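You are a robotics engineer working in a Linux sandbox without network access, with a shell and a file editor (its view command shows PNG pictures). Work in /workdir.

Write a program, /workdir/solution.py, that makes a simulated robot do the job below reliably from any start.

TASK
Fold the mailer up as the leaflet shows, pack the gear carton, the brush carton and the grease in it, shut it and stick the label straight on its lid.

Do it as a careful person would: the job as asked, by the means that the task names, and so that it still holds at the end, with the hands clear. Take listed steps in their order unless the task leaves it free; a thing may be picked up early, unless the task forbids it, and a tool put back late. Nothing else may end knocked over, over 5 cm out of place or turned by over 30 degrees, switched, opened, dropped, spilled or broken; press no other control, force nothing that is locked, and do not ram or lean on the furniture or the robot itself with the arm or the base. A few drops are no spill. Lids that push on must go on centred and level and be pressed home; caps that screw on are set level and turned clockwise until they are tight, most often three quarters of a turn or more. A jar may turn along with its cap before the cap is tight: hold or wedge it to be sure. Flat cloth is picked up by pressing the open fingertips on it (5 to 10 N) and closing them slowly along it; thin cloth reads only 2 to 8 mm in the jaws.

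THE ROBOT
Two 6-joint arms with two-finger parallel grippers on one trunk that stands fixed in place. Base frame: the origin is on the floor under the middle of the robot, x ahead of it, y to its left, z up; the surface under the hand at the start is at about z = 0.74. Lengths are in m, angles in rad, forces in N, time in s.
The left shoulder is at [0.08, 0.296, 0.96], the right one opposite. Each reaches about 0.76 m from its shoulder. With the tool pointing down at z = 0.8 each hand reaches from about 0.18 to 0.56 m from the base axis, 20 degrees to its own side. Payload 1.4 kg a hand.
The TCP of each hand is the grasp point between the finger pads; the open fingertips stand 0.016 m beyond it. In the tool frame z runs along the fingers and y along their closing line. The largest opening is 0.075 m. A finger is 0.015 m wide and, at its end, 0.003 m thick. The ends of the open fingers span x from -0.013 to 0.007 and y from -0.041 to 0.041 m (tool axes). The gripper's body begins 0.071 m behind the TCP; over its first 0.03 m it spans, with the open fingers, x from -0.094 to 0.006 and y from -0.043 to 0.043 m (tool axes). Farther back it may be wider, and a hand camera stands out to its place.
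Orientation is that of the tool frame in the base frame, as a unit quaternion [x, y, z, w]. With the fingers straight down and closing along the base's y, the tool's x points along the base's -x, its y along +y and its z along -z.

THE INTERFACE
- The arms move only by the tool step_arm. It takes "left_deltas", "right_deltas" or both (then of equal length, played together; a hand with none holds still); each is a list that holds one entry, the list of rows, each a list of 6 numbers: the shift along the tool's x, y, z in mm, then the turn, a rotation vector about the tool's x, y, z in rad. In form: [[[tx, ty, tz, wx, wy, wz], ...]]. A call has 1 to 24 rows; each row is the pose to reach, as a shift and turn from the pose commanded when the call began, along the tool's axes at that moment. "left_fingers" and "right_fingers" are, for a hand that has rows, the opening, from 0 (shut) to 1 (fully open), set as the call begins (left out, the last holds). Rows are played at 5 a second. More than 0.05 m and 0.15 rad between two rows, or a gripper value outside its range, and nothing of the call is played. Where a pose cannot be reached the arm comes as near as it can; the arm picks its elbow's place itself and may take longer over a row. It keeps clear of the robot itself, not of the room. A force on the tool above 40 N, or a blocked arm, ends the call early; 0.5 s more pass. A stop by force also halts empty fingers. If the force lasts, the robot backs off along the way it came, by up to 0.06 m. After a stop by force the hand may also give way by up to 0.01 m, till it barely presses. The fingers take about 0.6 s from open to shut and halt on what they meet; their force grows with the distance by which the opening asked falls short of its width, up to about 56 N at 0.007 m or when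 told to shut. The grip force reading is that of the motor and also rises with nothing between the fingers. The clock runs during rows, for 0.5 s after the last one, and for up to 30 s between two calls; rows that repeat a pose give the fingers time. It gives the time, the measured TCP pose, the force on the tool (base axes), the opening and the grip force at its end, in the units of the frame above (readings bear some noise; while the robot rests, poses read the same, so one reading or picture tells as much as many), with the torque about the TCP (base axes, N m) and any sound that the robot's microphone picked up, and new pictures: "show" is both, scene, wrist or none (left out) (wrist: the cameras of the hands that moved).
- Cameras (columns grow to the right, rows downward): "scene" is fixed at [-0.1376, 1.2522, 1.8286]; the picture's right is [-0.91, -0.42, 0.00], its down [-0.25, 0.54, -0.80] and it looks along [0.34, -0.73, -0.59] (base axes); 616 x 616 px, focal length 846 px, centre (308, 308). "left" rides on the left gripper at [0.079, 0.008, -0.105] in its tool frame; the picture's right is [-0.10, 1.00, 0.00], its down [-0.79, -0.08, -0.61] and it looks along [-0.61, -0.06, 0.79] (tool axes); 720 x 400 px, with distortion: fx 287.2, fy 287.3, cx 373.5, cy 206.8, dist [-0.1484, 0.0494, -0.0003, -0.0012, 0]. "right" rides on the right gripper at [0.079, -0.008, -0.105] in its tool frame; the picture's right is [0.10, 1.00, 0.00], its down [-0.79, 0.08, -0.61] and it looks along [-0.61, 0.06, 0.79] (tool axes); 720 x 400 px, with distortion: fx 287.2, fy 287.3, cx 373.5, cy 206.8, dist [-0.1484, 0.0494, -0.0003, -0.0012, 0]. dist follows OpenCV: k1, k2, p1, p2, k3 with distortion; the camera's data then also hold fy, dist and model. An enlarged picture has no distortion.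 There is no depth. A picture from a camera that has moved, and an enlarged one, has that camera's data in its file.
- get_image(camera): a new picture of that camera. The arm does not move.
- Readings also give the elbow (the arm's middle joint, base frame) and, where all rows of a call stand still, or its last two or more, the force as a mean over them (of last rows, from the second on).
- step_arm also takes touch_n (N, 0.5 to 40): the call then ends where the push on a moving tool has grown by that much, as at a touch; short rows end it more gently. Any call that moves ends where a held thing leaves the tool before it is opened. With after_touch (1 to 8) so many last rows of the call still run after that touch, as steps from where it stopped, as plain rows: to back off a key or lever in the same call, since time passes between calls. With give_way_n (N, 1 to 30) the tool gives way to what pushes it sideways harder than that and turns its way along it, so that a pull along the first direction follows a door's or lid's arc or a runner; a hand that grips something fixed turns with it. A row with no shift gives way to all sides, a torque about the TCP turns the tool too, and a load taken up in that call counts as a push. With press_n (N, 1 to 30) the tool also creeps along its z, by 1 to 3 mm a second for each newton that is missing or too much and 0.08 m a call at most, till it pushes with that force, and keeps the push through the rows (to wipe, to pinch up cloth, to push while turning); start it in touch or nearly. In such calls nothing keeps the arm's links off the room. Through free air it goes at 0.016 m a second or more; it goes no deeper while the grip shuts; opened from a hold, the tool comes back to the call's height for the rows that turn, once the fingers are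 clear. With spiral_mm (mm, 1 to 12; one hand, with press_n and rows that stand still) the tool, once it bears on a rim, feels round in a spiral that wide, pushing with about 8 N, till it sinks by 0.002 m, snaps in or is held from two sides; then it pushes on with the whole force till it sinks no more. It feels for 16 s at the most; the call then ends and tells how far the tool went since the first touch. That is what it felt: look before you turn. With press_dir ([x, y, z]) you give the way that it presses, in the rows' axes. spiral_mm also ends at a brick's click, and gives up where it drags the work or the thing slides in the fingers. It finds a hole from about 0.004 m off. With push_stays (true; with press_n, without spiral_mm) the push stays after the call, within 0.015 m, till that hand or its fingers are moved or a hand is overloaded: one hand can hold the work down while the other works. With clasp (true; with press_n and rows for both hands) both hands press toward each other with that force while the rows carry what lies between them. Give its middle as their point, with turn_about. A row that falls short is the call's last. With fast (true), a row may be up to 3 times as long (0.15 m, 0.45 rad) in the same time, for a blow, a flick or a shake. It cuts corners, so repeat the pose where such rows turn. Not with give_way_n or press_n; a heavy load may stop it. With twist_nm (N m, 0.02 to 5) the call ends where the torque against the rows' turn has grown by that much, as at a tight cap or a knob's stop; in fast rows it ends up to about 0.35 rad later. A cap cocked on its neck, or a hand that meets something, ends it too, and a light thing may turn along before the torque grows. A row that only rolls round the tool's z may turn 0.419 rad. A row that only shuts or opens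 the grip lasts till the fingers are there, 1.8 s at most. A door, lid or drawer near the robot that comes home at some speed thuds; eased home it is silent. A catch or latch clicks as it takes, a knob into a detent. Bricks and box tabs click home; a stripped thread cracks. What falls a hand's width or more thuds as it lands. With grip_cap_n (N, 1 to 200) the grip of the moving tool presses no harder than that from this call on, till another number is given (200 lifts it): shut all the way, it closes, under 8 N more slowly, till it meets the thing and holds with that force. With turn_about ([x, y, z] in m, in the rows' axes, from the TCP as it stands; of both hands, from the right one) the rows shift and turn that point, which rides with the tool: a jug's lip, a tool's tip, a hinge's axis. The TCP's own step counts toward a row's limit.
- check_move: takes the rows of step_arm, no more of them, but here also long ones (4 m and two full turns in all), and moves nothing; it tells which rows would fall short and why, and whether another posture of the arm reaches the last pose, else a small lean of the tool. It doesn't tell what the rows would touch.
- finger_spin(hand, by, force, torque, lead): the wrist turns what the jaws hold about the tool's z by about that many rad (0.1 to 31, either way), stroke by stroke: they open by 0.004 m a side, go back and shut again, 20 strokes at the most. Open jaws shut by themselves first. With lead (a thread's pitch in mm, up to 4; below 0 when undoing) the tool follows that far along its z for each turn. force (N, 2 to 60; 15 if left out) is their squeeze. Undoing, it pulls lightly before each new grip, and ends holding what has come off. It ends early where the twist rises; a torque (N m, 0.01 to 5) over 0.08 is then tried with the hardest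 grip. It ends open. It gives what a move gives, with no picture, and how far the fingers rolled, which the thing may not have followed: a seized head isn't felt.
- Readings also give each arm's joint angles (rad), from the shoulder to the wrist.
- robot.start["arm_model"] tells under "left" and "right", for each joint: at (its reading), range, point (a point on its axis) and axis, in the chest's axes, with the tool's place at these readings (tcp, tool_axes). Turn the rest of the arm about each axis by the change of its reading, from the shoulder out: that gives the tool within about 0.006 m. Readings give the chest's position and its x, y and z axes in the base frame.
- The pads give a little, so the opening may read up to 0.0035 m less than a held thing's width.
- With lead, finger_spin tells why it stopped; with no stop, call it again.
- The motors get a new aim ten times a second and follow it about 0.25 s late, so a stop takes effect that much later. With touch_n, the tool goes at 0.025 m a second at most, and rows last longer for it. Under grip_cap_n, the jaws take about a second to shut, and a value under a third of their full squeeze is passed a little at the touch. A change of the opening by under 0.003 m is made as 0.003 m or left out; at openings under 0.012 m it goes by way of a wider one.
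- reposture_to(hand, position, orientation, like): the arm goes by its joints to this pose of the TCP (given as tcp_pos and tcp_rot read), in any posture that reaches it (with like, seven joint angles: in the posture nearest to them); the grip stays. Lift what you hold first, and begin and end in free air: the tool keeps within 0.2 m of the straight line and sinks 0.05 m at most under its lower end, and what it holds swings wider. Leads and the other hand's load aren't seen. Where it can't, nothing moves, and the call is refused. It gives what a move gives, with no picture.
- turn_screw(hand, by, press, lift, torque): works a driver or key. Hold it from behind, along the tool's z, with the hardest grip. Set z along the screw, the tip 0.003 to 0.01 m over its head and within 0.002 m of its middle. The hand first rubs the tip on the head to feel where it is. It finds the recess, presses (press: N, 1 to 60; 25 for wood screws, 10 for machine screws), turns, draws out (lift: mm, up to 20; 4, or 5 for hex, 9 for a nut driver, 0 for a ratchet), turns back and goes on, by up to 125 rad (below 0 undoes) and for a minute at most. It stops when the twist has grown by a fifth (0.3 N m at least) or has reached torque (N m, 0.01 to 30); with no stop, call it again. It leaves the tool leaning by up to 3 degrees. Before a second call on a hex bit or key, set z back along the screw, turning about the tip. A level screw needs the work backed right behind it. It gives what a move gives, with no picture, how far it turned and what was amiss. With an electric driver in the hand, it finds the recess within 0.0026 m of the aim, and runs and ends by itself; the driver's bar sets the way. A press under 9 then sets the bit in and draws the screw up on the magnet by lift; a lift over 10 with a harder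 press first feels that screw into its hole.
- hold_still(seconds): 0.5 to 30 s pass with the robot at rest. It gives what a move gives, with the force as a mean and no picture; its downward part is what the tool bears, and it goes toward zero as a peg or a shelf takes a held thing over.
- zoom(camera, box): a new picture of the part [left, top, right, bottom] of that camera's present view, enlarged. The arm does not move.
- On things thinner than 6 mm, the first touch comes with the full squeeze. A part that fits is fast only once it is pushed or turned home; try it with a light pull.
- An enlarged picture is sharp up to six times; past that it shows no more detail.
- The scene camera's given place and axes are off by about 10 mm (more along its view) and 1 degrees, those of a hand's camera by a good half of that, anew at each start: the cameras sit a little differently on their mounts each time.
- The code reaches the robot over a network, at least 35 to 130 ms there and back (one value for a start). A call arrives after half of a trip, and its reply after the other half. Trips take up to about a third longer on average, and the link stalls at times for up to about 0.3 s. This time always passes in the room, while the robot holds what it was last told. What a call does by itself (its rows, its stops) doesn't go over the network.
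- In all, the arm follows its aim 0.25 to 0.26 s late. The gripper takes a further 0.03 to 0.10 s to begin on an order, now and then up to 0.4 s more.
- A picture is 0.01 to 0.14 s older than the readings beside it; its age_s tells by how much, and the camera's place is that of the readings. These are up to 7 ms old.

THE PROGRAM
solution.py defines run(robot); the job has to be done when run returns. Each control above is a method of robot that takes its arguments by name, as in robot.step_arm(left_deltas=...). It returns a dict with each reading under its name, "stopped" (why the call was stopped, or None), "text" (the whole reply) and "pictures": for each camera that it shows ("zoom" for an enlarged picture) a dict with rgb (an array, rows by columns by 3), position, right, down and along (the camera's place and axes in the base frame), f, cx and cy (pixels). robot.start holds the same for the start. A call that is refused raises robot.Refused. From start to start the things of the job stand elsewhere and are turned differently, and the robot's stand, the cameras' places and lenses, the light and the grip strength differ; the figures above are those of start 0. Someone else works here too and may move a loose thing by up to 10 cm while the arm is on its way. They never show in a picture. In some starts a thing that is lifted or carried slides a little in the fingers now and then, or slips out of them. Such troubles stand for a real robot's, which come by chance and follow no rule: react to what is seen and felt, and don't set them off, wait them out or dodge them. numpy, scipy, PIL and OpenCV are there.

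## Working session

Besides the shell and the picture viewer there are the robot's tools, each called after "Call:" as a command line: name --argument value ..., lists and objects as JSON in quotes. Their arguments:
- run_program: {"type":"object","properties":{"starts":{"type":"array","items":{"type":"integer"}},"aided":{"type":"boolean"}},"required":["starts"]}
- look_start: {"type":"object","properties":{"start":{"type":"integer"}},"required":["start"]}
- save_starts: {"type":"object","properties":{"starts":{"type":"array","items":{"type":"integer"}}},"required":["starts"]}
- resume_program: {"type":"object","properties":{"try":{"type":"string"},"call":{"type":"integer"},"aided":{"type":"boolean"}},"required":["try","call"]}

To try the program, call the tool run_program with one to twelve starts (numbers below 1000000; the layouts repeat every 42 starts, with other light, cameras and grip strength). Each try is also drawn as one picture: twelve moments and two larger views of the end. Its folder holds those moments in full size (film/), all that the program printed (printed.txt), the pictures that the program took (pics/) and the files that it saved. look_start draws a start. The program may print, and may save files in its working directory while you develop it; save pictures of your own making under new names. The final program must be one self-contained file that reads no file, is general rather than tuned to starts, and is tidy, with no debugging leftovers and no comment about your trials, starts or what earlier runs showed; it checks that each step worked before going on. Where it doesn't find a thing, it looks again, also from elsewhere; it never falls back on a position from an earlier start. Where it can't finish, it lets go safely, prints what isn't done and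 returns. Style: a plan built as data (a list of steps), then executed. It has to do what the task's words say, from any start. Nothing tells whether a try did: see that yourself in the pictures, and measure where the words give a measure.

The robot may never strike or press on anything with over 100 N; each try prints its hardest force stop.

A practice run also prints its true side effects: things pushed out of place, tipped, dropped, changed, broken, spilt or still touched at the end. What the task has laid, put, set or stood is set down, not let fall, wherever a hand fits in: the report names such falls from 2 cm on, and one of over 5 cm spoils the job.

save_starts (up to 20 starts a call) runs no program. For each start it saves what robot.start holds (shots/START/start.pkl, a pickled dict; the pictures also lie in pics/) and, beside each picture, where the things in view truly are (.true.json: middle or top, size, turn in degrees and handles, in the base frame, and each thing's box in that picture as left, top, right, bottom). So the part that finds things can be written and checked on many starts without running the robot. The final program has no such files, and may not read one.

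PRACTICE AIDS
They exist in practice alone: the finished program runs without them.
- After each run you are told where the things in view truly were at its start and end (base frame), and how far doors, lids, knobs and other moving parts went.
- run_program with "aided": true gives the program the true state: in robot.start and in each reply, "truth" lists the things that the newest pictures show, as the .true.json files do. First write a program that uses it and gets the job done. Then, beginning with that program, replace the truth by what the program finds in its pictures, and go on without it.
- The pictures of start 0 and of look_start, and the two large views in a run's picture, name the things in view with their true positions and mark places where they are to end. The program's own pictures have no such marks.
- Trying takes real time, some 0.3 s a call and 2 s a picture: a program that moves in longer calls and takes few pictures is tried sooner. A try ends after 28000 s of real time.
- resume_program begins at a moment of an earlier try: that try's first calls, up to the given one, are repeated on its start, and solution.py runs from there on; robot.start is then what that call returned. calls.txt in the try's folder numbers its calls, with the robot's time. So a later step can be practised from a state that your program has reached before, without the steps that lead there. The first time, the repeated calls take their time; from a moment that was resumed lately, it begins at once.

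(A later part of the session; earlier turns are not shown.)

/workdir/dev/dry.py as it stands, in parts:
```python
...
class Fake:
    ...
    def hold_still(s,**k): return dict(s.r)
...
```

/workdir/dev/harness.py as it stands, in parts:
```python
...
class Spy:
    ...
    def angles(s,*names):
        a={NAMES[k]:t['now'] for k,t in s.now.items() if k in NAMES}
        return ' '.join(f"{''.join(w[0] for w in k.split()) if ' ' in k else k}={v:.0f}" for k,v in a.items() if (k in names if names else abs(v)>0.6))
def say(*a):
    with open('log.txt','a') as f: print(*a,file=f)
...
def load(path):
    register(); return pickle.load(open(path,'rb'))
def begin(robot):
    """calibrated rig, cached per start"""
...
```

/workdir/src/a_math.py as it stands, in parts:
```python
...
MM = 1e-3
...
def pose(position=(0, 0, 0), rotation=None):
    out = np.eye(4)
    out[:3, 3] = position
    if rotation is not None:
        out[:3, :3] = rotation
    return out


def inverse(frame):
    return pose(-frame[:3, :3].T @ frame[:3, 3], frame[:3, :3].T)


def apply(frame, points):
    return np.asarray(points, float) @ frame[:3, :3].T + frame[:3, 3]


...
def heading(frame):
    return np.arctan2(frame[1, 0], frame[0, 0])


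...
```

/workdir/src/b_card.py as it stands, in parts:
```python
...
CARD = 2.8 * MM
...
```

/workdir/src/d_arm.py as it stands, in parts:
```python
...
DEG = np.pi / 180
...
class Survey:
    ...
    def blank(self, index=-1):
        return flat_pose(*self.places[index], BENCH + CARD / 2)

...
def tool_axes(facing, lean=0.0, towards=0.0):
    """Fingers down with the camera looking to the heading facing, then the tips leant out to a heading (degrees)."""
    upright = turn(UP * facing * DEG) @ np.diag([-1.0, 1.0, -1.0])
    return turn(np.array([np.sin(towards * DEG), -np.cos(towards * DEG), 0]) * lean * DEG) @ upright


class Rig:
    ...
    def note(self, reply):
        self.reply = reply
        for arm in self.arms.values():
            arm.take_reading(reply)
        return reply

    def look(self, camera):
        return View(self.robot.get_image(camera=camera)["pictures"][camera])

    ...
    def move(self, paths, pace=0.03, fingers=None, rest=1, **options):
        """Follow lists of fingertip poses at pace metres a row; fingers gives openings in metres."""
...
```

```bash
cd /workdir && cat src/e_calib.py dev/harness.py dev/truth.py dev/e1.py dev/build.sh dev/dry.py dev/lib.py dev/mont.py
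```

```text
# ---------------------------------------------------------------- getting to know the arms

def hand_hull(width=0.0):
    """Corner points of the hand in the fingertip frame."""
    points = []
    for s in (1, -1):
        for x0, x1, thick, z in ((-5, 6, 2.5, 0), (-36, 8, 6, -30), (-52, 8, 14, -48), (-95, 8, 24, -66),
                                 (-95, 8, 24, -87)):
            points += [(x, s * (width / MM / 2 + thick), z) for x in (x0, x1)]
        points += [(x, s * 45, z) for x in (-95, 8) for z in (-87, -117)]
        points += [(x, s * 28, z) for x in (62, 100) for z in (-103, -143)]
        points += [(x, s * 35, -240) for x in (-80, -10)]
    return np.array(points) * MM


def park_pose(arm):
    return pose([0.25, 0.40 * arm.side, 0.95], tool_axes(-20 * arm.side))


def reachable(rig, name, path):
    try:
        rig.rows({name: path}, 0.04)
    except Failed:
        return False
    return True


def sight_blank(rig, survey, camera):
    """Take a picture and, if it shows the flat blank, add it to the survey."""
    view = rig.look(camera)
    frame = survey.scene if camera == "scene" else rig.arms[camera].tip @ rig.arms[camera].camera
    found = lock_on_blank(view, frame, survey.blank())
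    if found:
        survey.add(camera, *found)
    return found is not None


def viewing_poses(arm, blank):
    """Varied poses of a hand from which its camera sees much of the blank, with their joints."""
    random = np.random.default_rng(0)
    rim, hull, found = apply(blank, RIM_POINTS), hand_hull(), []
    for _ in range(1500):
        place = random.uniform([0.24, -0.08, 0.83], [0.52, 0.26, 0.90]) * [1, arm.side, 1]
        radial = np.degrees(np.arctan2(*(place - arm.chain.point[0])[1::-1]))
        axes = tool_axes(radial + random.uniform(-100, 100), random.uniform(0, 50), radial + random.uniform(-140, 140))
        tip = pose(place, axes)
        local = apply(inverse(tip @ arm.camera), rim)
        x, y = (local[:, :2] / np.maximum(local[:, 2:], 1e-3)).T
        seen = (np.abs(x) < 1.3) & (y > -0.7) & (y < 0.55) & (np.abs(x) > 0.6 * y)
        corners = apply(tip, hull)
        if seen.mean() > 0.55 and corners[:, 2].min() > 0.825 and corners[:, 0].max() < 0.58 \
                and corners[:, 0].min() > 0.17:
            q, margin = arm.joints_for(tip, arm.q)
            if margin > 0.15:
                found.append((tip, q))
        if len(found) == 90:
            break
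    return found


def calibrate(rig, survey, name, pictures):
    """Look at the blank from the poses that tell most about this arm's errors."""
    arm = rig.arms[name]
    first = HANDS.index(name) * len(ERROR_MEAN)
    candidates = viewing_poses(arm, survey.blank())
    noise = np.array([6e-4] * 3 + [1.5e-3] * 3)
    slopes = [arm.camera_model(q)[1] / noise[:, None] for _, q in candidates]
    while pictures and candidates:
        covariance = survey.covariance[first:, first:][:len(ERROR_MEAN), :len(ERROR_MEAN)]
        gains = [np.linalg.slogdet(np.eye(6) + s @ covariance @ s.T)[1] for s in slopes]
        for k in np.argsort(gains)[::-1]:
            tip = candidates[k][0]
            middle = blend(arm.aim, tip, 0.5)
            middle[2, 3] += max(0.0, 0.85 - apply(middle, hand_hull())[:, 2].min())
            if reachable(rig, name, [middle, tip]):
                break
        else:
            return
        del candidates[k], slopes[k]
        rig.move({name: [middle, tip]}, 0.04, {name: 0.0}, rest=2)
        if sight_blank(rig, survey, name):
            survey.solve()
            pictures -= 1


def park(rig, names=HANDS):
    """Lift the hands and take them to their sides."""
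    paths = {}
    for name in names:
        arm = rig.arms[name]
        goal = park_pose(arm)
        for rise in (0.90, 0.87, 0.84, 0.0):
            lifted = arm.aim.copy()
            lifted[2, 3] = max(lifted[2, 3], rise)
            paths[name] = [lifted, goal]
            if reachable(rig, name, paths[name]):
                break
    rig.move(paths, 0.04)


def first_survey(rig):
    """Find the blank in the first pictures."""
    views = {camera: View(picture) for camera, picture in rig.robot.start["pictures"].items()}
    survey = Survey(rig.arms, views["scene"].frame)
    for camera, view in sorted(views.items(), key=lambda item: item[0] != "scene"):
        found = lock_on_blank(view, view.frame)
        if found:
            if not survey.places:
                survey.new_place(view.frame @ inverse(found[0]))
            survey.add(camera, *found)
    survey.solve()
    return survey


import sys,types,hashlib
def register():
    for nm in ('<run_path>','__main__','builtins_sol'):
        if nm=='__main__' and __name__=='__main__': continue
        m=types.ModuleType(nm); m.__dict__.update(globals()); sys.modules[nm]=m
class Spy:
    def __init__(s,robot,n=0):
        s._r=robot; s.n=n; s.start=robot.start; s.Refused=robot.Refused; s.truth={}; s.log=[]; s.seen(robot.start)
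    def seen(s,r):
        s.now={t['name']:t for t in r.get('truth',[])}; s.truth.update(s.now); s.t=r.get('t',getattr(s,'t',0))
    def __getattr__(s,name):
        def call(**kw):
            r=getattr(s._r,name)(**kw); s.n+=1; s.seen(r)
            s.log.append((s.n,name,{k:v for k,v in r.items() if k not in('pictures','text','truth')},{k:v for k,v in s.now.items()}))
            for line in r['text'].split('\n'):
                if 'sound' in line or 'heard' in line or 'click' in line or 'thud' in line or 'reach' in line: say('   >>',s.n,line[:150])
            return r
        return call
    def __reduce__(s): return (type(None),())
    def angles(s,*names):
        a={NAMES[k]:t['now'] for k,t in s.now.items() if k in NAMES}
        return ' '.join(f"{''.join(w[0] for w in k.split()) if ' ' in k else k}={v:.0f}" for k,v in a.items() if (k in names if names else abs(v)>0.6))
def say(*a):
    with open('log.txt','a') as f: print(*a,file=f)
def save(tag,spy,state):
    register(); pickle.dump(state,open(f'ck_{spy.n}.pkl','wb')); say(f'## ck {tag} call {spy.n} t {spy.t}')
def load(path):
    register(); return pickle.load(open(path,'rb'))
def begin(robot):
    """calibrated rig, cached per start"""
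    spy=Spy(robot); rig=Rig(spy)
    key='/workdir/dev/cache/'+hashlib.md5(np.array(robot.start['pictures']['scene']['position']).tobytes()).hexdigest()[:8]+'.pkl'
    if os.path.exists(key):
        survey=load(key)
        for h in HANDS: rig.arms[h].mount=survey.arms[h].mount; rig.arms[h].set_errors(survey.arms[h].errors); rig.arms[h].resync()
        survey.arms=rig.arms; park(rig)
    else:
        survey=first_survey(rig); park(rig); sight_blank(rig,survey,'scene'); survey.solve()
        if getattr(robot,'fake',0)==1: return spy,rig,survey
        for h in HANDS: calibrate(rig,survey,h,12); park(rig,[h])
        register(); pickle.dump(survey,open('cache_'+os.path.basename(key),'wb'))
    return spy,rig,survey
def scene_zoom(rig,survey,centre,size):
    v=View(rig.robot.start['pictures']['scene']) if not hasattr(survey,'sv') else survey.sv
    uv=v.project(np.array([centre]),survey.scene)[0]; h=v.f[0]*size/2/np.linalg.norm(survey.scene[:3,3]-centre)
    h=max(h,52); uv=np.clip(uv,h,616-h)
    return rig.zoom('scene',[uv[0]-h,uv[1]-h,uv[0]+h,uv[1]+h])

import json,pickle,os
np.set_printoptions(precision=2,suppress=True,linewidth=200)
def true_things(s):
    th={}
    for c in ['scene','left','right']:
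        for t in json.load(open(f'/workdir/shots/{s%42}/pics/000_{c}.true.json'))['things']: th[t['name']]=t
    return th
NAMES={'mailer front wall':'front','mailer back wall':'back','mailer lid':'lid','mailer tuck flap':'tuck'}
for s_ in('left','right'):
    for a_,b_ in(('front ear',)*2,('back ear',)*2,('outer wall','outer'),('wall top','top'),('inner wall','inner'),('lid wing','wing')): NAMES[f'mailer {s_} {a_}']=f'{s_} {b_}'
PIV={'front':(0,-56.5),'back':(0,56.5),'lid':(0,114.5),'tuck':(0,224.2)}
for g_,s_ in((1,'right'),(-1,'left')):
    for n_,p_ in {'front ear':(90,-86.2),'back ear':(90,86.15),'outer':(93.2,0),'top':(151.3,0),'inner':(158.1,0),'wing':(82.2,167.7)}.items(): PIV[s_+' '+n_]=(g_*p_[0],p_[1])
def true_box(th):
    A=[(0,0)];B=[th['mailer']['centre'][:2]]
    for n,t in th.items():
        if n in NAMES: A.append(PIV[NAMES[n]]);B.append(t['pivot'][:2])
    A=np.array(A)*MM;B=np.array(B); a=A-A.mean(0);b=B-B.mean(0)
    yaw=np.arctan2((a[:,0]*b[:,1]-a[:,1]*b[:,0]).sum(),(a*b).sum())
    T=flat_pose(0,0,yaw,0.7414); T[:2,3]=B.mean(0)-T[:2,:2]@A.mean(0); return T
def draw_rim(view,frame,S=2):
    im=cv2.resize(view.rgb[...,::-1],None,fx=S,fy=S,interpolation=cv2.INTER_CUBIC)
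    for p in view.project(RIM_POINTS,frame):
        if np.isfinite(p).all() and abs(p).max()<3000: cv2.circle(im,tuple(np.round(((p+.5)*S-.5)*16).astype(int)),12,(255,0,255),-1,cv2.LINE_AA,4)
    return im

def run(robot):
    spy,rig,survey=begin(robot); B=survey.blank(); yaw=np.degrees(heading(B))+90
    L,R=rig.arms['left'],rig.arms['right']
    def at(x,y,z,facing,lean=0,towards=0): return pose(apply(B,np.array([x,y,z])*MM-[0,0,CARD/2]),tool_axes(facing+yaw,lean,towards+yaw))
    def loc(a): return apply(inverse(B),a.tip[:3,3])*1e3+[0,0,1.4]
    hold=lambda z: at(-30,20,z,-90,20,-90)
    rig.move({'left':[hold(80),hold(12)]},fingers={'left':0.05})
    rig.move({'left':hold(-25)},0.006); say(loc(L),L.force)
    tip=lambda y,z: at(50,y,z,90,45,0)
    rig.move({'right':[tip(-130,80),tip(-130,-9)]},fingers={'right':0}); say('arrive',loc(R))
    for y,z in ((-107,-8),(-105,0),(-104,6),(-102,12)):
        rig.move({'right':tip(y,z)},0.004); say(y,z,loc(R),R.force,spy.angles())
    scene_zoom(rig,survey,apply(B,[0.03,-0.08,0.02]),0.25)
    arc=lambda a,r=44: tip(-56.5-r*np.cos(a*DEG)-3*np.sin(a*DEG),r*np.sin(a*DEG)-3*np.cos(a*DEG)+1.4)
    last=25
    for top in (30,50,70,90,110,130,150):
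        rig.move({'right':[arc(a) for a in np.arange(last,top+1,10)]+[arc(top)]},0.008); a=spy.angles(); f=R.force; p=loc(R)
        last=max(10,top-70)
        rig.move({'right':[arc(a) for a in np.arange(top,last-1,-10)]},0.01); b=spy.angles()
        rig.note(spy.hold_still(seconds=2)); say(top,p,f,a,'| released',b,'| later',spy.angles())
    rig.move({'right':[arc(a) for a in np.arange(last,19,-10)]},0.01); say(spy.angles())
    rig.note(spy.hold_still(seconds=10)); say(spy.angles())
    scene_zoom(rig,survey,apply(B,[0.03,-0.08,0.02]),0.25)
    # edge lift of the right inner wall
    t2=lambda x,z: at(x,0,z,0,30,90)
    rig.move({'right':[tip(-130,100),t2(225,60),t2(225,10)]}); rig.move({'right':t2(225,-5)},0.004); say(loc(R),R.force)
    rig.look('right')
    rig.move({'right':t2(200,-3)},0.005); say(loc(R),R.force,spy.angles())
    for x,z in ((200,3),(200,8),(200,14),(198,22),(196,32)):
        rig.move({'right':t2(x,z)},0.004); say(x,z,loc(R),R.force,spy.angles())
    scene_zoom(rig,survey,apply(B,[0.15,0,0.02]),0.25)
    pickle.dump(spy.log,open('spy.pkl','wb'))
#!/bin/bash
cd /workdir; mkdir -p dev/cache; for f in runs/*/cache_*.pkl; do [ -f $f ] && mv $f dev/cache/${f##*cache_}; done
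cat src/*.py dev/truth.py dev/harness.py $1 > solution.py; python3 -m py_compile solution.py
"""kinematic dry run: python3 dev/dry.py START | python3 dev/dry.py START CKFILE"""
import os,sys; os.environ['OMP_NUM_THREADS']='1'; os.environ['OPENBLAS_NUM_THREADS']='1'
os.makedirs('/tmp/dry',exist_ok=True); os.chdir('/tmp/dry')
if os.path.exists('log.txt'): os.remove('log.txt')
import runpy,pickle,numpy as np
G=runpy.run_path('/workdir/solution.py'); G=G['run'].__globals__
from scipy.spatial.transform import Rotation
class Fake:
    fake=1
    class Refused(Exception): pass
    def __init__(s,n):
        s.start=pickle.load(open(f'/workdir/shots/{n}/start.pkl','rb')); s.start['truth']=list(G['true_things'](n).values())
        s.r={k:v for k,v in s.start.items() if k!='pictures'}; s.r['text']=''; s.r['pictures']={}
        s.arms={h:G['Arm'](h,s.start) for h in G['HANDS']}; s.T={h:a.read for h,a in s.arms.items()}; s.q={h:a.q for h,a in s.arms.items()}; s.calls=0; s.pics=0
        if len(sys.argv)>2:
            s.start=dict(s.start,t=1.0); s.r['t']=1.0
    def adopt(s,rig):
        for h,a in rig.arms.items(): s.T[h]=a.command; s.q[h]=a.q_command; s.put(h)
    def put(s,h):
        s.r[h+'_tcp_pos']=s.T[h][:3,3].tolist(); s.r[h+'_tcp_rot']=Rotation.from_matrix(s.T[h][:3,:3]).as_quat().tolist(); s.r[h+'_joint angles']=np.insert(s.q[h],2,0).tolist()
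    def step_arm(s,**k):
        s.calls+=1
        for h in s.T:
            if h+'_deltas' in k:
                rows=np.array(k[h+'_deltas'][0]); assert len(rows)<=24; T0=s.T[h]
                for d in rows:
                    T=T0@G['nudge'](d*[1e-3,1e-3,1e-3,1,1,1]); e=G['twist'](G['inverse'](s.T[h])@T)
                    assert np.linalg.norm(e[:3])<0.05 and np.linalg.norm(e[3:])<0.15,e
                    s.T[h]=T; s.q[h],m=s.arms[h].chain.solve(T,s.q[h])
                s.put(h)
                if h+'_fingers' in k: s.r[h+'_gripper_width']=k[h+'_fingers']*0.075
        s.r['t']+=len(rows)*0.2+0.5
        return dict(s.r)
    def hold_still(s,**k): return dict(s.r)
    def get_image(s,camera): s.pics+=1; return dict(text='',pictures={camera:s.start['pictures'][camera]},truth=s.start['truth'])
    def zoom(s,camera,box): s.pics+=1; return dict(text='',pictures={'zoom':s.start['pictures'][camera]},truth=s.start['truth'])
f=Fake(int(sys.argv[1])); G['run'](f); print('dry ok: calls',f.calls,'pics',f.pics,'t',round(f.r['t']))
import os; os.environ['OMP_NUM_THREADS']='1'; os.environ['OPENBLAS_NUM_THREADS']='1'
import json,pickle,glob,sys
sys.path.insert(0,'/workdir/dev')
from mont import mont
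for f in sorted(glob.glob('/workdir/src/*.py')): exec(compile(open(f).read(),f,'exec'))
exec(open('/workdir/dev/truth.py').read())
import sys,cv2,numpy as np
def mont(files,out,cols,scale=1.0,labels=None):
    ims=[cv2.imread(f) if isinstance(f,str) else f for f in files]
    h=max(i.shape[0] for i in ims); w=max(i.shape[1] for i in ims)
    rows=(len(ims)+cols-1)//cols
    M=np.zeros((rows*h,cols*w,3),np.uint8)
    for k,i in enumerate(ims):
        i=i.copy()
        if labels: cv2.putText(i,str(labels[k]),(5,25),0,0.8,(0,255,255),2)
        M[(k//cols)*h:(k//cols)*h+i.shape[0],(k%cols)*w:(k%cols)*w+i.shape[1]]=i
    if scale!=1: M=cv2.resize(M,None,fx=scale,fy=scale,interpolation=cv2.INTER_AREA if scale<1 else cv2.INTER_CUBIC)
    cv2.imwrite(out,M)
if __name__=='__main__':
    mont(sys.argv[4:],sys.argv[1],int(sys.argv[2]),float(sys.argv[3]),[f.split('/')[-1][:-4] if 'shots' not in f else f.split('/')[1] for f in sys.argv[4:]])
```

View /workdir/start0/pics/000_scene.png

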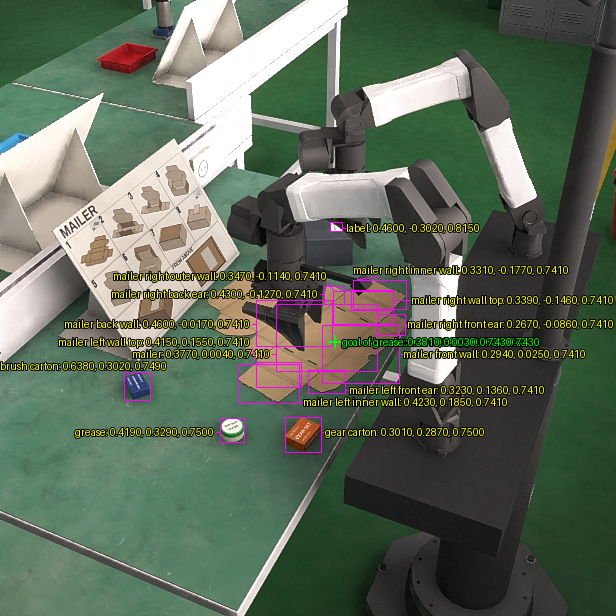

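```bash
cd /workdir && ls runs v shots/41 shots/41/pics; ls runs/011*; cat runs/011*/log.txt; python3 -c "
import json
d=json.load(open('shots/41/pics/000_scene.true.json'))
for t in d['things']: print(t)
"
```

```text
runs:
004_start14
005_start33
006_start7
007_start7
008_start10
008_start25
008_start41
009_start41
010_start41
011_start41

shots/41:
pics
start.pkl

shots/41/pics:
000_left.json
000_left.png
000_left.true.json
000_right.json
000_right.png
000_right.true.json
000_scene.json
000_scene.png
000_scene.true.json

v:
m1.png
m2.png
rect_raw.png
calls.txt
film
film.png
log.txt
pics
printed.txt
solution.py
[-30.77  21.48   2.97] [-6.3  4.3 12.8]
   >> 4 right hand out of reach, approached as far as the arm can: row 16 (row 16: the arm would meet the robot's body; short by 0.029 m and 0.0 rad)
{'name': 'mailer', 'centre': [0.397, 0.023, 0.741], 'size': [0.186, 0.113, 0.003], 'yaw': -95.0, 'tilt': 0, 'foot_top_z': [0.74, 0.743], 'box': [228, 261, 314, 359]}
{'name': 'gear carton', 'centre': [0.446, 0.314, 0.75], 'size': [0.056, 0.04, 0.02], 'yaw': -104.0, 'tilt': 0, 'foot_top_z': [0.74, 0.76], 'box': [237, 175, 259, 202]}
{'name': 'mailer inside', 'top': [0.401, 0.022, 0.743], 'size': [0.142, 0.086], 'yaw': -95.0}
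{'name': 'brush carton', 'centre': [0.348, 0.311, 0.749], 'size': [0.05, 0.034, 0.018], 'yaw': 49.0, 'tilt': 0, 'foot_top_z': [0.74, 0.758], 'box': [188, 188, 215, 215]}
{'name': 'grease', 'centre': [0.66, 0.24, 0.75], 'size': [0.042, 0.042, 0.02], 'yaw': -56.0, 'tilt': 0, 'foot_top_z': [0.74, 0.76], 'box': [348, 176, 369, 197]}
{'name': 'label', 'centre': [0.436, -0.42, 0.815], 'size': [0.056, 0.08, 0.0], 'yaw': -50.0, 'tilt': 0, 'foot_top_z': [0.815, 0.816], 'box': [370, 531, 419, 566]}
{'name': 'mailer left front ear', 'centre': [0.323, 0.144, 0.741], 'handles': [[0.328, 0.163, 0.741]], 'moves': 'turns', 'axis': [1.0, -0.08, 0.0], 'pivot': [0.319, 0.119, 0.741], 'now': -0.0, 'shut_open': [90.0, 0.0], 'box': [197, 255, 227, 281]}
{'name': 'mailer left inner wall', 'centre': [0.412, 0.209, 0.741], 'handles': [[0.414, 0.229, 0.741]], 'moves': 'turns', 'axis': [1.0, -0.08, 0.0], 'pivot': [0.41, 0.18, 0.741], 'now': 0.0, 'shut_open': [90.0, 0.0], 'box': [219, 216, 277, 248]}
{'name': 'mailer left wall top', 'centre': [0.41, 0.177, 0.741], 'moves': 'turns', 'axis': [1.0, -0.08, 0.0], 'pivot': [0.409, 0.173, 0.741], 'now': 0.0, 'shut_open': [90.0, 0.0], 'box': [223, 236, 278, 250]}
{'name': 'mailer left outer wall', 'centre': [0.407, 0.145, 0.741], 'moves': 'turns', 'axis': [1.0, -0.08, 0.0], 'pivot': [0.405, 0.116, 0.741], 'now': -0.0, 'shut_open': [90.0, 0.0], 'box': [222, 238, 287, 274]}
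{'name': 'label feeder', 'centre': [0.469, -0.393, 0.777], 'size': [0.12, 0.118, 0.075], 'yaw': -50.0, 'tilt': 0, 'foot_top_z': [0.74, 0.815], 'box': [387, 444, 469, 567]}
{'name': 'mailer left back ear', 'centre': [0.49, 0.13, 0.741], 'handles': [[0.488, 0.15, 0.741]], 'moves': 'turns', 'axis': [1.0, -0.08, 0.0], 'pivot': [0.49, 0.105, 0.741], 'now': 0.0, 'shut_open': [90.0, 0.0], 'box': [283, 238, 316, 262]}
{'name': 'mailer front wall', 'centre': [0.312, 0.03, 0.741], 'moves': 'turns', 'axis': [0.08, 1.0, 0.0], 'pivot': [0.341, 0.027, 0.741], 'now': 0.0, 'shut_open': [90.0, 0.0], 'box': [198, 275, 249, 365]}
{'name': 'mailer back wall', 'centre': [0.483, 0.016, 0.741], 'moves': 'turns', 'axis': [-0.08, -1.0, 0.0], 'pivot': [0.453, 0.018, 0.741], 'now': -0.0, 'shut_open': [90.0, 0.0], 'box': [288, 256, 346, 342]}
{'name': 'mailer left lid wing', 'centre': [0.575, 0.112, 0.741], 'handles': [[0.589, 0.13, 0.741]], 'moves': 'turns', 'axis': [1.0, -0.08, 0.0], 'pivot': [0.571, 0.091, 0.741], 'now': 0.0, 'shut_open': [90.0, 0.0], 'box': [319, 231, 369, 259]}
{'name': 'mailer right inner wall', 'centre': [0.382, -0.163, 0.741], 'handles': [[0.38, -0.184, 0.741]], 'moves': 'turns', 'axis': [-1.0, 0.08, 0.0], 'pivot': [0.384, -0.135, 0.741], 'now': 0.0, 'shut_open': [90.0, 0.0], 'box': [260, 375, 330, 407]}
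```

View /workdir/runs/011_start41/film.png

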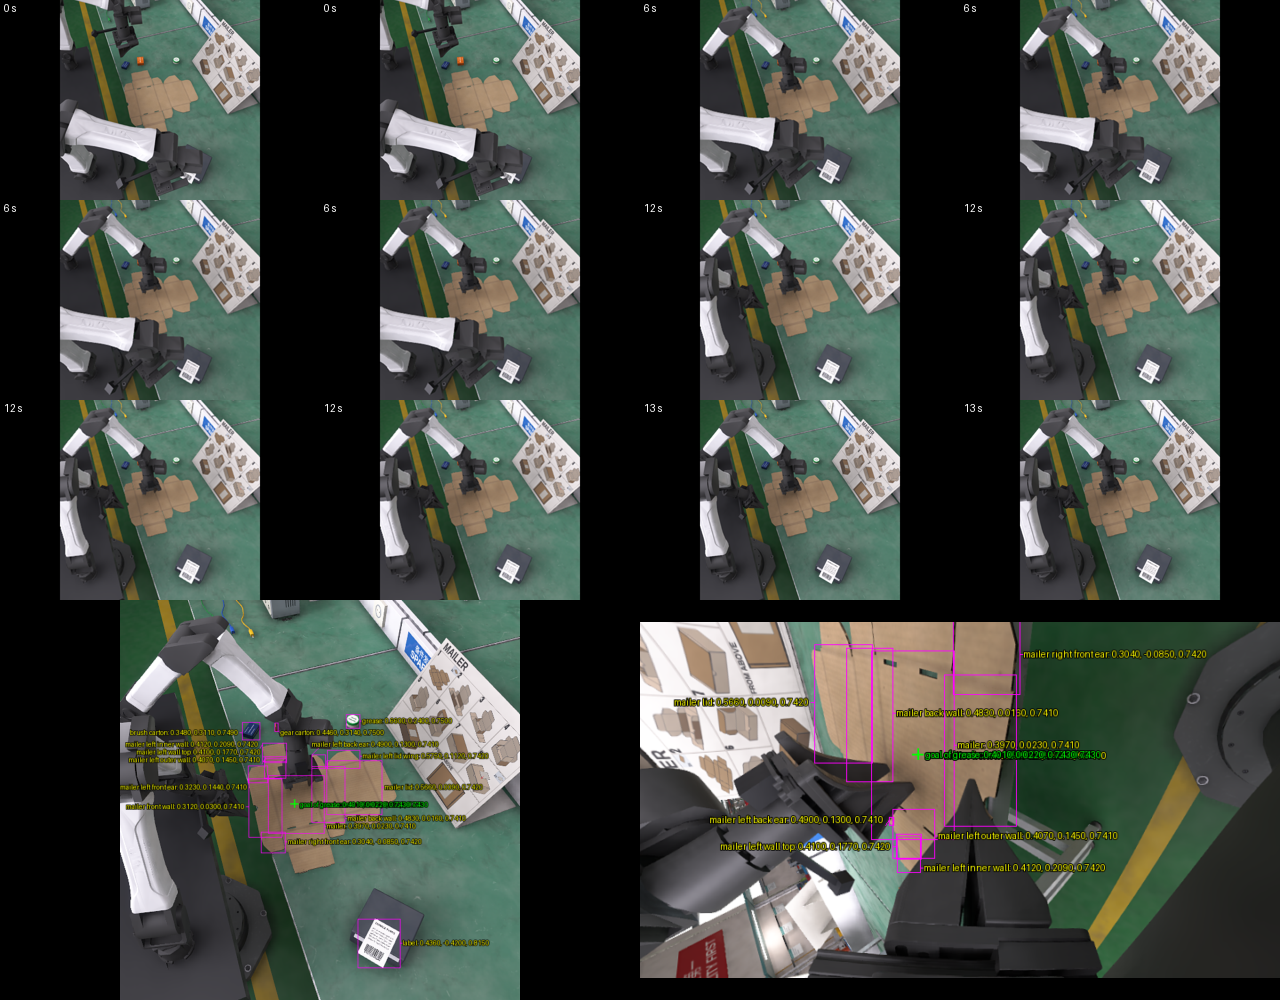

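```bash
cd /workdir && sed -i 's/tip=lambda y,z: at(50,y,z,90,45,0)/tip=lambda y,z: at(50,y,z,90,27,0)/' dev/e1.py && dev/build.sh dev/e1.py && python3 dev/dry.py 41
```

```text
dry ok: calls 31 pics 4 t 65
```

Call:
run_program --starts '[41]' --aided true

```text
start 41: the program ran to its end; ended at 99 s after 43 calls; force stops 0; side effects: sp box is still touched; picture: runs/012_start41/film.png
truly, at the start (base frame, m): mailer middle [0.397, 0.023, 0.741], turned -95.0 degrees; gear carton middle [0.446, 0.314, 0.75], turned -104.0 degrees; mailer inside top [0.401, 0.022, 0.743], turned -95.0 degrees; brush carton middle [0.348, 0.311, 0.749], turned 49.0 degrees; grease middle [0.66, 0.24, 0.75], turned -56.0 degrees; label middle [0.436, -0.42, 0.815], turned -50.0 degrees; mailer left front ear middle [0.323, 0.144, 0.741], turned to -0.0 degrees (shut 90.0, open 0.0); mailer left inner wall middle [0.412, 0.209, 0.741], turned to 0.0 degrees (shut 90.0, open 0.0); mailer left wall top middle [0.41, 0.177, 0.741], turned to 0.0 degrees (shut 90.0, open 0.0); mailer left outer wall middle [0.407, 0.145, 0.741], turned to -0.0 degrees (shut 90.0, open 0.0); label feeder middle [0.469, -0.393, 0.777], turned -50.0 degrees; mailer left back ear middle [0.49, 0.13, 0.741], turned to 0.0 degrees (shut 90.0, open 0.0); mailer front wall middle [0.312, 0.03, 0.741], turned to 0.0 degrees (shut 90.0, open 0.0); mailer back wall middle [0.483, 0.016, 0.741], turned to -0.0 degrees (shut 90.0, open 0.0); mailer left lid wing middle [0.575, 0.112, 0.741], turned to 0.0 degrees (shut 90.0, open 0.0); mailer right inner wall middle [0.382, -0.163, 0.741], turned to 0.0 degrees (shut 90.0, open 0.0)
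truly, at the end (base frame, m): mailer middle [0.4, 0.021, 0.741], turned -93.0 degrees; gear carton middle [0.446, 0.314, 0.75], turned -104.0 degrees; mailer inside top [0.404, 0.02, 0.743], turned -93.0 degrees; brush carton middle [0.348, 0.311, 0.749], turned 49.0 degrees; grease middle [0.66, 0.24, 0.75], turned -56.0 degrees; label middle [0.436, -0.42, 0.815], turned -50.0 degrees; mailer right inner wall middle [0.389, -0.166, 0.742], turned to -0.0 degrees (shut 90.0, open 0.0); mailer right wall top middle [0.391, -0.134, 0.742], turned to -0.0 degrees (shut 90.0, open 0.0); mailer back wall middle [0.485, 0.016, 0.741], turned to 0.0 degrees (shut 90.0, open 0.0); mailer left outer wall middle [0.407, 0.143, 0.742], turned to 0.0 degrees (shut 90.0, open 0.0); mailer right outer wall middle [0.393, -0.102, 0.742], turned to 0.0 degrees (shut 90.0, open 0.0); mailer left back ear middle [0.491, 0.13, 0.742], turned to 0.0 degrees (shut 90.0, open 0.0); mailer front wall middle [0.315, 0.026, 0.742], turned to 0.4 degrees (shut 90.0, open 0.0); mailer left wall top middle [0.409, 0.175, 0.742], turned to -0.0 degrees (shut 90.0, open 0.0); mailer right front ear middle [0.309, -0.089, 0.742], turned to -0.0 degrees (shut 90.0, open 0.0); mailer left front ear middle [0.322, 0.14, 0.742], turned to -0.0 degrees (shut 90.0, open 0.0)
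truly, parts that move: mailer left front ear turns from 90 (shut) to 0 (open) degrees: -0 at the start, -0 to -0 on the way, -0 at the end; mailer left inner wall turns from 90 (shut) to 0 (open) degrees: 0 at the start, 0 to 0 on the way, -0 at the end; mailer left wall top turns from 90 (shut) to 0 (open) degrees: 0 at the start, 0 to 0 on the way, -0 at the end; mailer left outer wall turns from 90 (shut) to 0 (open) degrees: -0 at the start, -0 to -0 on the way, 0 at the end; mailer left back ear turns from 90 (shut) to 0 (open) degrees: 0 at the start, 0 to 0 on the way, 0 at the end; mailer front wall turns from 90 (shut) to 0 (open) degrees: 0 at the start, 0 to 6.3 on the way, 0.4 at the end; mailer back wall turns from 90 (shut) to 0 (open) degrees: -0 at the start, -0 to -0 on the way, 0 at the end; mailer left lid wing turns from 90 (shut) to 0 (open) degrees: 0 at the start, 0 to 0 on the way, 0 at the end
```

```bash
cd /workdir && cat runs/012*/log.txt; ls runs/012*/pics; python3 dev/mont.py v/m1.png 2 1 runs/012*/pics/*.png
```

```text
[-30.68  21.59   2.97] [-5.9  4.7 12.7]
arrive [  48.86 -131.15   -8.8 ]
-107 -8 [  49.71 -111.57   -8.42] [-1.7 -1.1  1.3] 
-105 0 [  49.68 -111.67   -5.12] [-2.9  1.6 -3.1] front=3
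-104 6 [  50.47 -111.46   -0.79] [-2.9 -2.9 -1.5] front=6
-102 12 [  52.22 -110.81    2.82] [ 0.1  1.3 -3.1] front=6
30 [ 50.16 -99.53  17.4 ] [-1.7 -2.3  0.2]  | released  | later 
50 [ 51.16 -89.33  29.93] [ 0.1 -0.6 -0.8]  | released  | later 
70 [ 51.49 -75.3   39.05] [-0.2  0.1 -0.8]  | released  | later 
90 [ 50.08 -59.28  45.37] [-0.4 -0.7  0.7]  | released  | later 
110 [ 49.7  -44.64  45.15] [-1.  -0.6  1.1]  | released  | later 
130 [ 49.84 -30.56  37.54] [0.  0.4 0.2]  | released  | later 
150 [ 49.32 -20.88  28.27] [-0.9 -1.   0.7]  | released  | later 


[225.16   0.54  -0.35] [-1.8  0.6  1.5]
[213.     2.49  -0.36] [ 0.  -6.3  5.2] 
200 3 [213.09   2.48  -0.06] [-0.1 -5.6  0.5] 
200 8 [206.64   0.38   3.95] [ 1.9 -0.8 -0.5] 
200 14 [202.99   0.54  10.14] [ 0.7 -0.7 -0.8] 
198 22 [201.26  -0.99  18.06] [ 0.4 -0.4 -1.6] 
196 32 [198.53  -0.7   27.94] [ 0.2 -0.2 -1.7] 
000_left.json
000_left.png
000_right.json
000_right.png
000_scene.json
000_scene.png
012_zoom.json
012_zoom.png
046_zoom.json
046_zoom.png
050_right.json
050_right.png
058_zoom.json
058_zoom.png
```

View /workdir/v/m1.png

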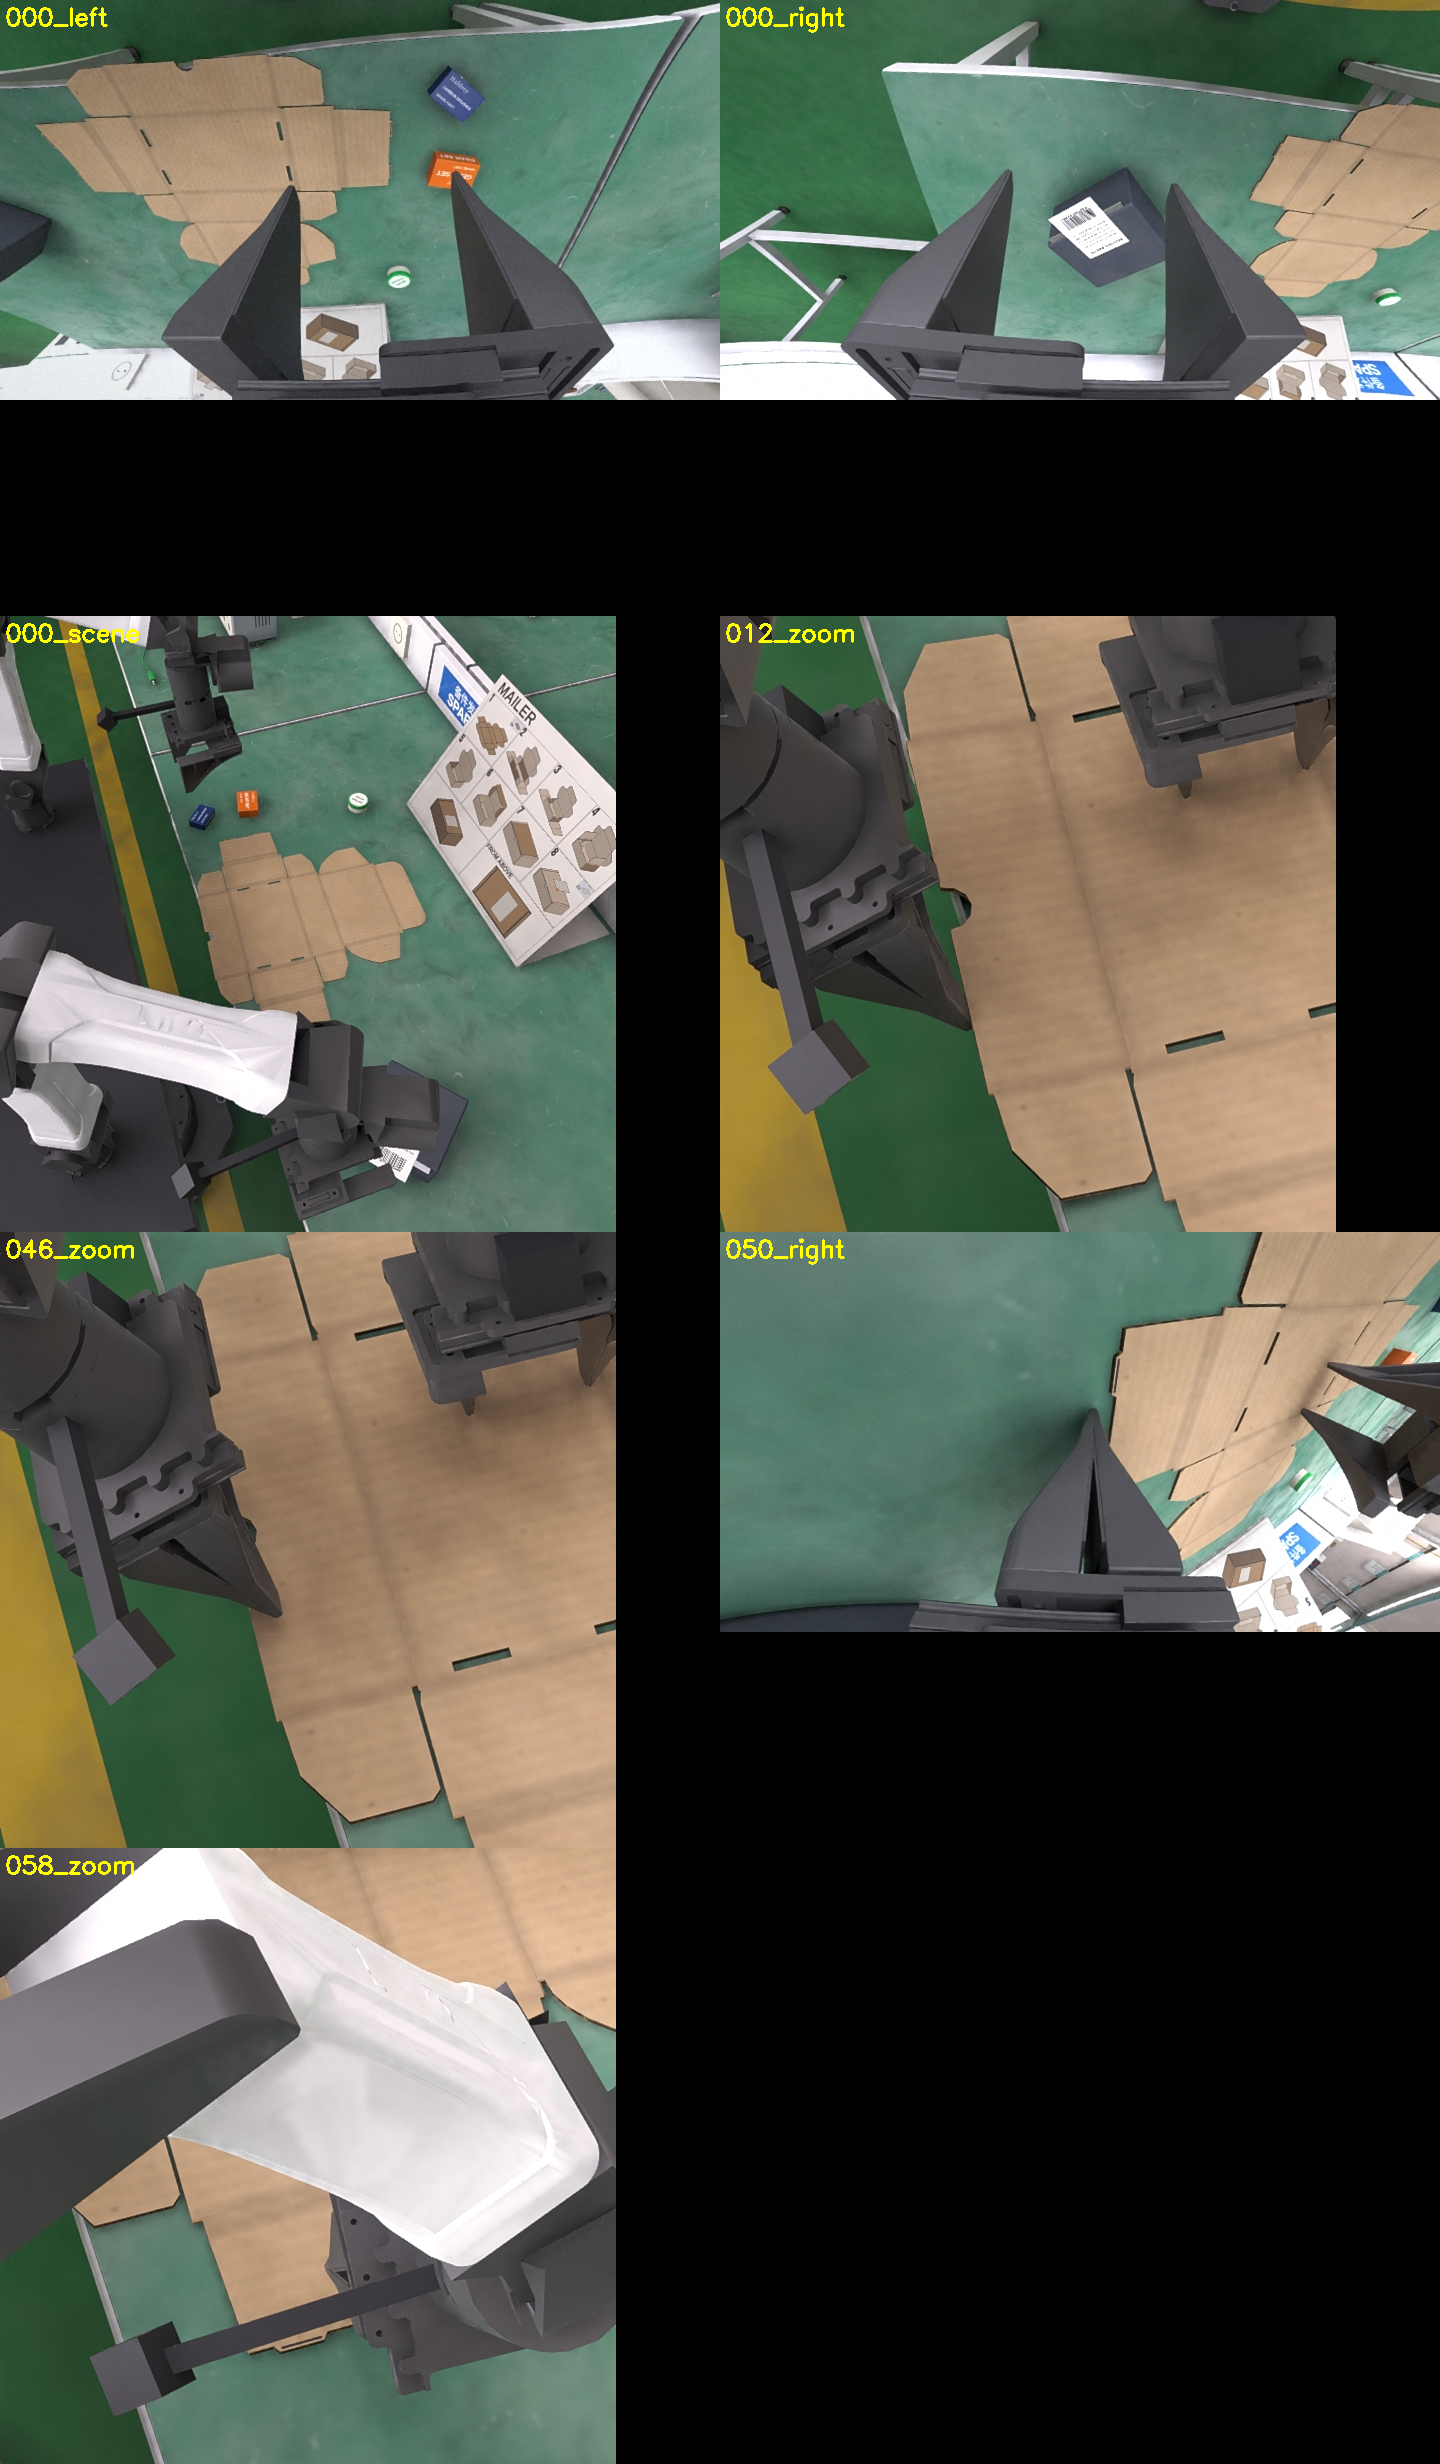

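```bash
cd /workdir && cat > dev/e1.py <<'EOF'

def run(robot):
    spy,rig,survey=begin(robot); B=survey.blank(); yaw=np.degrees(heading(B))+90
    L,R=rig.arms['left'],rig.arms['right']
    def at(x,y,z,facing,lean=0,towards=0): return pose(apply(B,np.array([x,y,z])*MM-[0,0,CARD/2]),tool_axes(facing+yaw,lean,towards+yaw))
    def loc(a,off=0): return apply(inverse(B),apply(a.tip,[0,off,0]))*1e3+[0,0,1.4]
    hold=lambda z: at(-40,0,z,-90,25,-90)
    rig.move({'left':[hold(80),hold(12)]},fingers={'left':0.06})
    rig.move({'left':hold(-30)},0.006); say(loc(L),L.force)
    W=0.03
    t2=lambda x,z,lean=15: at(x,0,z,0,lean,90)@pose([0,W/2,0])
    rig.move({'right':[t2(225,60),t2(225,10)]},fingers={'right':W}); rig.move({'right':t2(222,-5)},0.004); say(loc(R,-W/2),R.force)
    rig.move({'right':t2(200,-3)},0.005); say(loc(R,-W/2),R.force,spy.angles())
    rig.look('right')
    for x,z in ((200,3),(200,8),(200,14),(198,22),(196,32)):
        rig.move({'right':t2(x,z)},0.004); say(x,z,loc(R,-W/2),R.force,spy.angles())
    rig.look('right')
    arc=lambda a,r=105: t2(93+r*np.cos(a*DEG),r*np.sin(a*DEG)-2,15+min(a,30))
    last=20
    for top in (30,50,70,90,110,130):
        rig.move({'right':[arc(a) for a in np.arange(last,top+1,10)]+[arc(top)]},0.012); a=spy.angles(); f=R.force; p=loc(R,-W/2)
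        last=max(10,top-60)
        rig.move({'right':[arc(a) for a in np.arange(top,last-1,-10)]},0.015); b=spy.angles()
        rig.note(spy.hold_still(seconds=2)); say(top,p,f,a,'| released',b,'| later',spy.angles())
    rig.look('right')
    pickle.dump(spy.log,open('spy.pkl','wb'))
EOF
dev/build.sh dev/e1.py && python3 dev/dry.py 41
```

```text
dry ok: calls 23 pics 3 t 59
```

Call:
run_program --starts '[41]' --aided true

```text
start 41: the program ran to its end; ended at 78 s after 32 calls; force stops 0; side effects: sp box is still touched; picture: runs/013_start41/film.png
truly, at the start (base frame, m): mailer middle [0.397, 0.023, 0.741], turned -95.0 degrees; gear carton middle [0.446, 0.314, 0.75], turned -104.0 degrees; mailer inside top [0.401, 0.022, 0.743], turned -95.0 degrees; brush carton middle [0.348, 0.311, 0.749], turned 49.0 degrees; grease middle [0.66, 0.24, 0.75], turned -56.0 degrees; label middle [0.436, -0.42, 0.815], turned -50.0 degrees; mailer left front ear middle [0.323, 0.144, 0.741], turned to -0.0 degrees (shut 90.0, open 0.0); mailer left inner wall middle [0.412, 0.209, 0.741], turned to 0.0 degrees (shut 90.0, open 0.0); mailer left wall top middle [0.41, 0.177, 0.741], turned to 0.0 degrees (shut 90.0, open 0.0); mailer left outer wall middle [0.407, 0.145, 0.741], turned to -0.0 degrees (shut 90.0, open 0.0); label feeder middle [0.469, -0.393, 0.777], turned -50.0 degrees; mailer left back ear middle [0.49, 0.13, 0.741], turned to 0.0 degrees (shut 90.0, open 0.0); mailer front wall middle [0.312, 0.03, 0.741], turned to 0.0 degrees (shut 90.0, open 0.0); mailer back wall middle [0.483, 0.016, 0.741], turned to -0.0 degrees (shut 90.0, open 0.0); mailer left lid wing middle [0.575, 0.112, 0.741], turned to 0.0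 degrees (shut 90.0, open 0.0); mailer right inner wall middle [0.382, -0.163, 0.741], turned to 0.0 degrees (shut 90.0, open 0.0)
truly, at the end (base frame, m): mailer middle [0.398, 0.022, 0.741], turned -95.0 degrees; gear carton middle [0.446, 0.314, 0.75], turned -104.0 degrees; mailer inside top [0.402, 0.021, 0.743], turned -95.0 degrees; brush carton middle [0.348, 0.311, 0.749], turned 49.0 degrees; grease middle [0.66, 0.24, 0.75], turned -56.0 degrees; label middle [0.436, -0.42, 0.815], turned -50.0 degrees; mailer left outer wall middle [0.408, 0.144, 0.742], turned to 0.0 degrees (shut 90.0, open 0.0); mailer back wall middle [0.483, 0.015, 0.741], turned to 0.0 degrees (shut 90.0, open 0.0); mailer front wall middle [0.313, 0.029, 0.742], turned to 0.0 degrees (shut 90.0, open 0.0); mailer left back ear middle [0.491, 0.129, 0.742], turned to 0.0 degrees (shut 90.0, open 0.0); mailer left wall top middle [0.411, 0.176, 0.742], turned to -0.0 degrees (shut 90.0, open 0.0); mailer left front ear middle [0.324, 0.143, 0.742], turned to 0.0 degrees (shut 90.0, open 0.0); mailer right outer wall middle [0.388, -0.1, 0.741], turned to 0.0 degrees (shut 90.0, open 0.0); mailer right wall top middle [0.385, -0.133, 0.742], turned to 0.5 degrees (shut 90.0, open 0.0); mailer right inner wall middle [0.383, -0.164, 0.742], turned to 0.6 degrees (shut 90.0, open 0.0); mailer left inner wall middle [0.413, 0.208, 0.742], turned to -0.0 degrees (shut 90.0, open 0.0)
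truly, parts that move: mailer left front ear turns from 90 (shut) to 0 (open) degrees: -0 at the start, -0 to -0 on the way, 0 at the end; mailer left inner wall turns from 90 (shut) to 0 (open) degrees: 0 at the start, 0 to 0 on the way, -0 at the end; mailer left wall top turns from 90 (shut) to 0 (open) degrees: 0 at the start, 0 to 0 on the way, -0 at the end; mailer left outer wall turns from 90 (shut) to 0 (open) degrees: -0 at the start, -0 to -0 on the way, 0 at the end; mailer left back ear turns from 90 (shut) to 0 (open) degrees: 0 at the start, 0 to 0 on the way, 0 at the end; mailer front wall turns from 90 (shut) to 0 (open) degrees: 0 at the start, 0 to 0 on the way, 0 at the end; mailer back wall turns from 90 (shut) to 0 (open) degrees: -0 at the start, -0 to -0 on the way, 0 at the end; mailer left lid wing turns from 90 (shut) to 0 (open) degrees: 0 at the start, 0 to 0 on the way, 0 at the end
```

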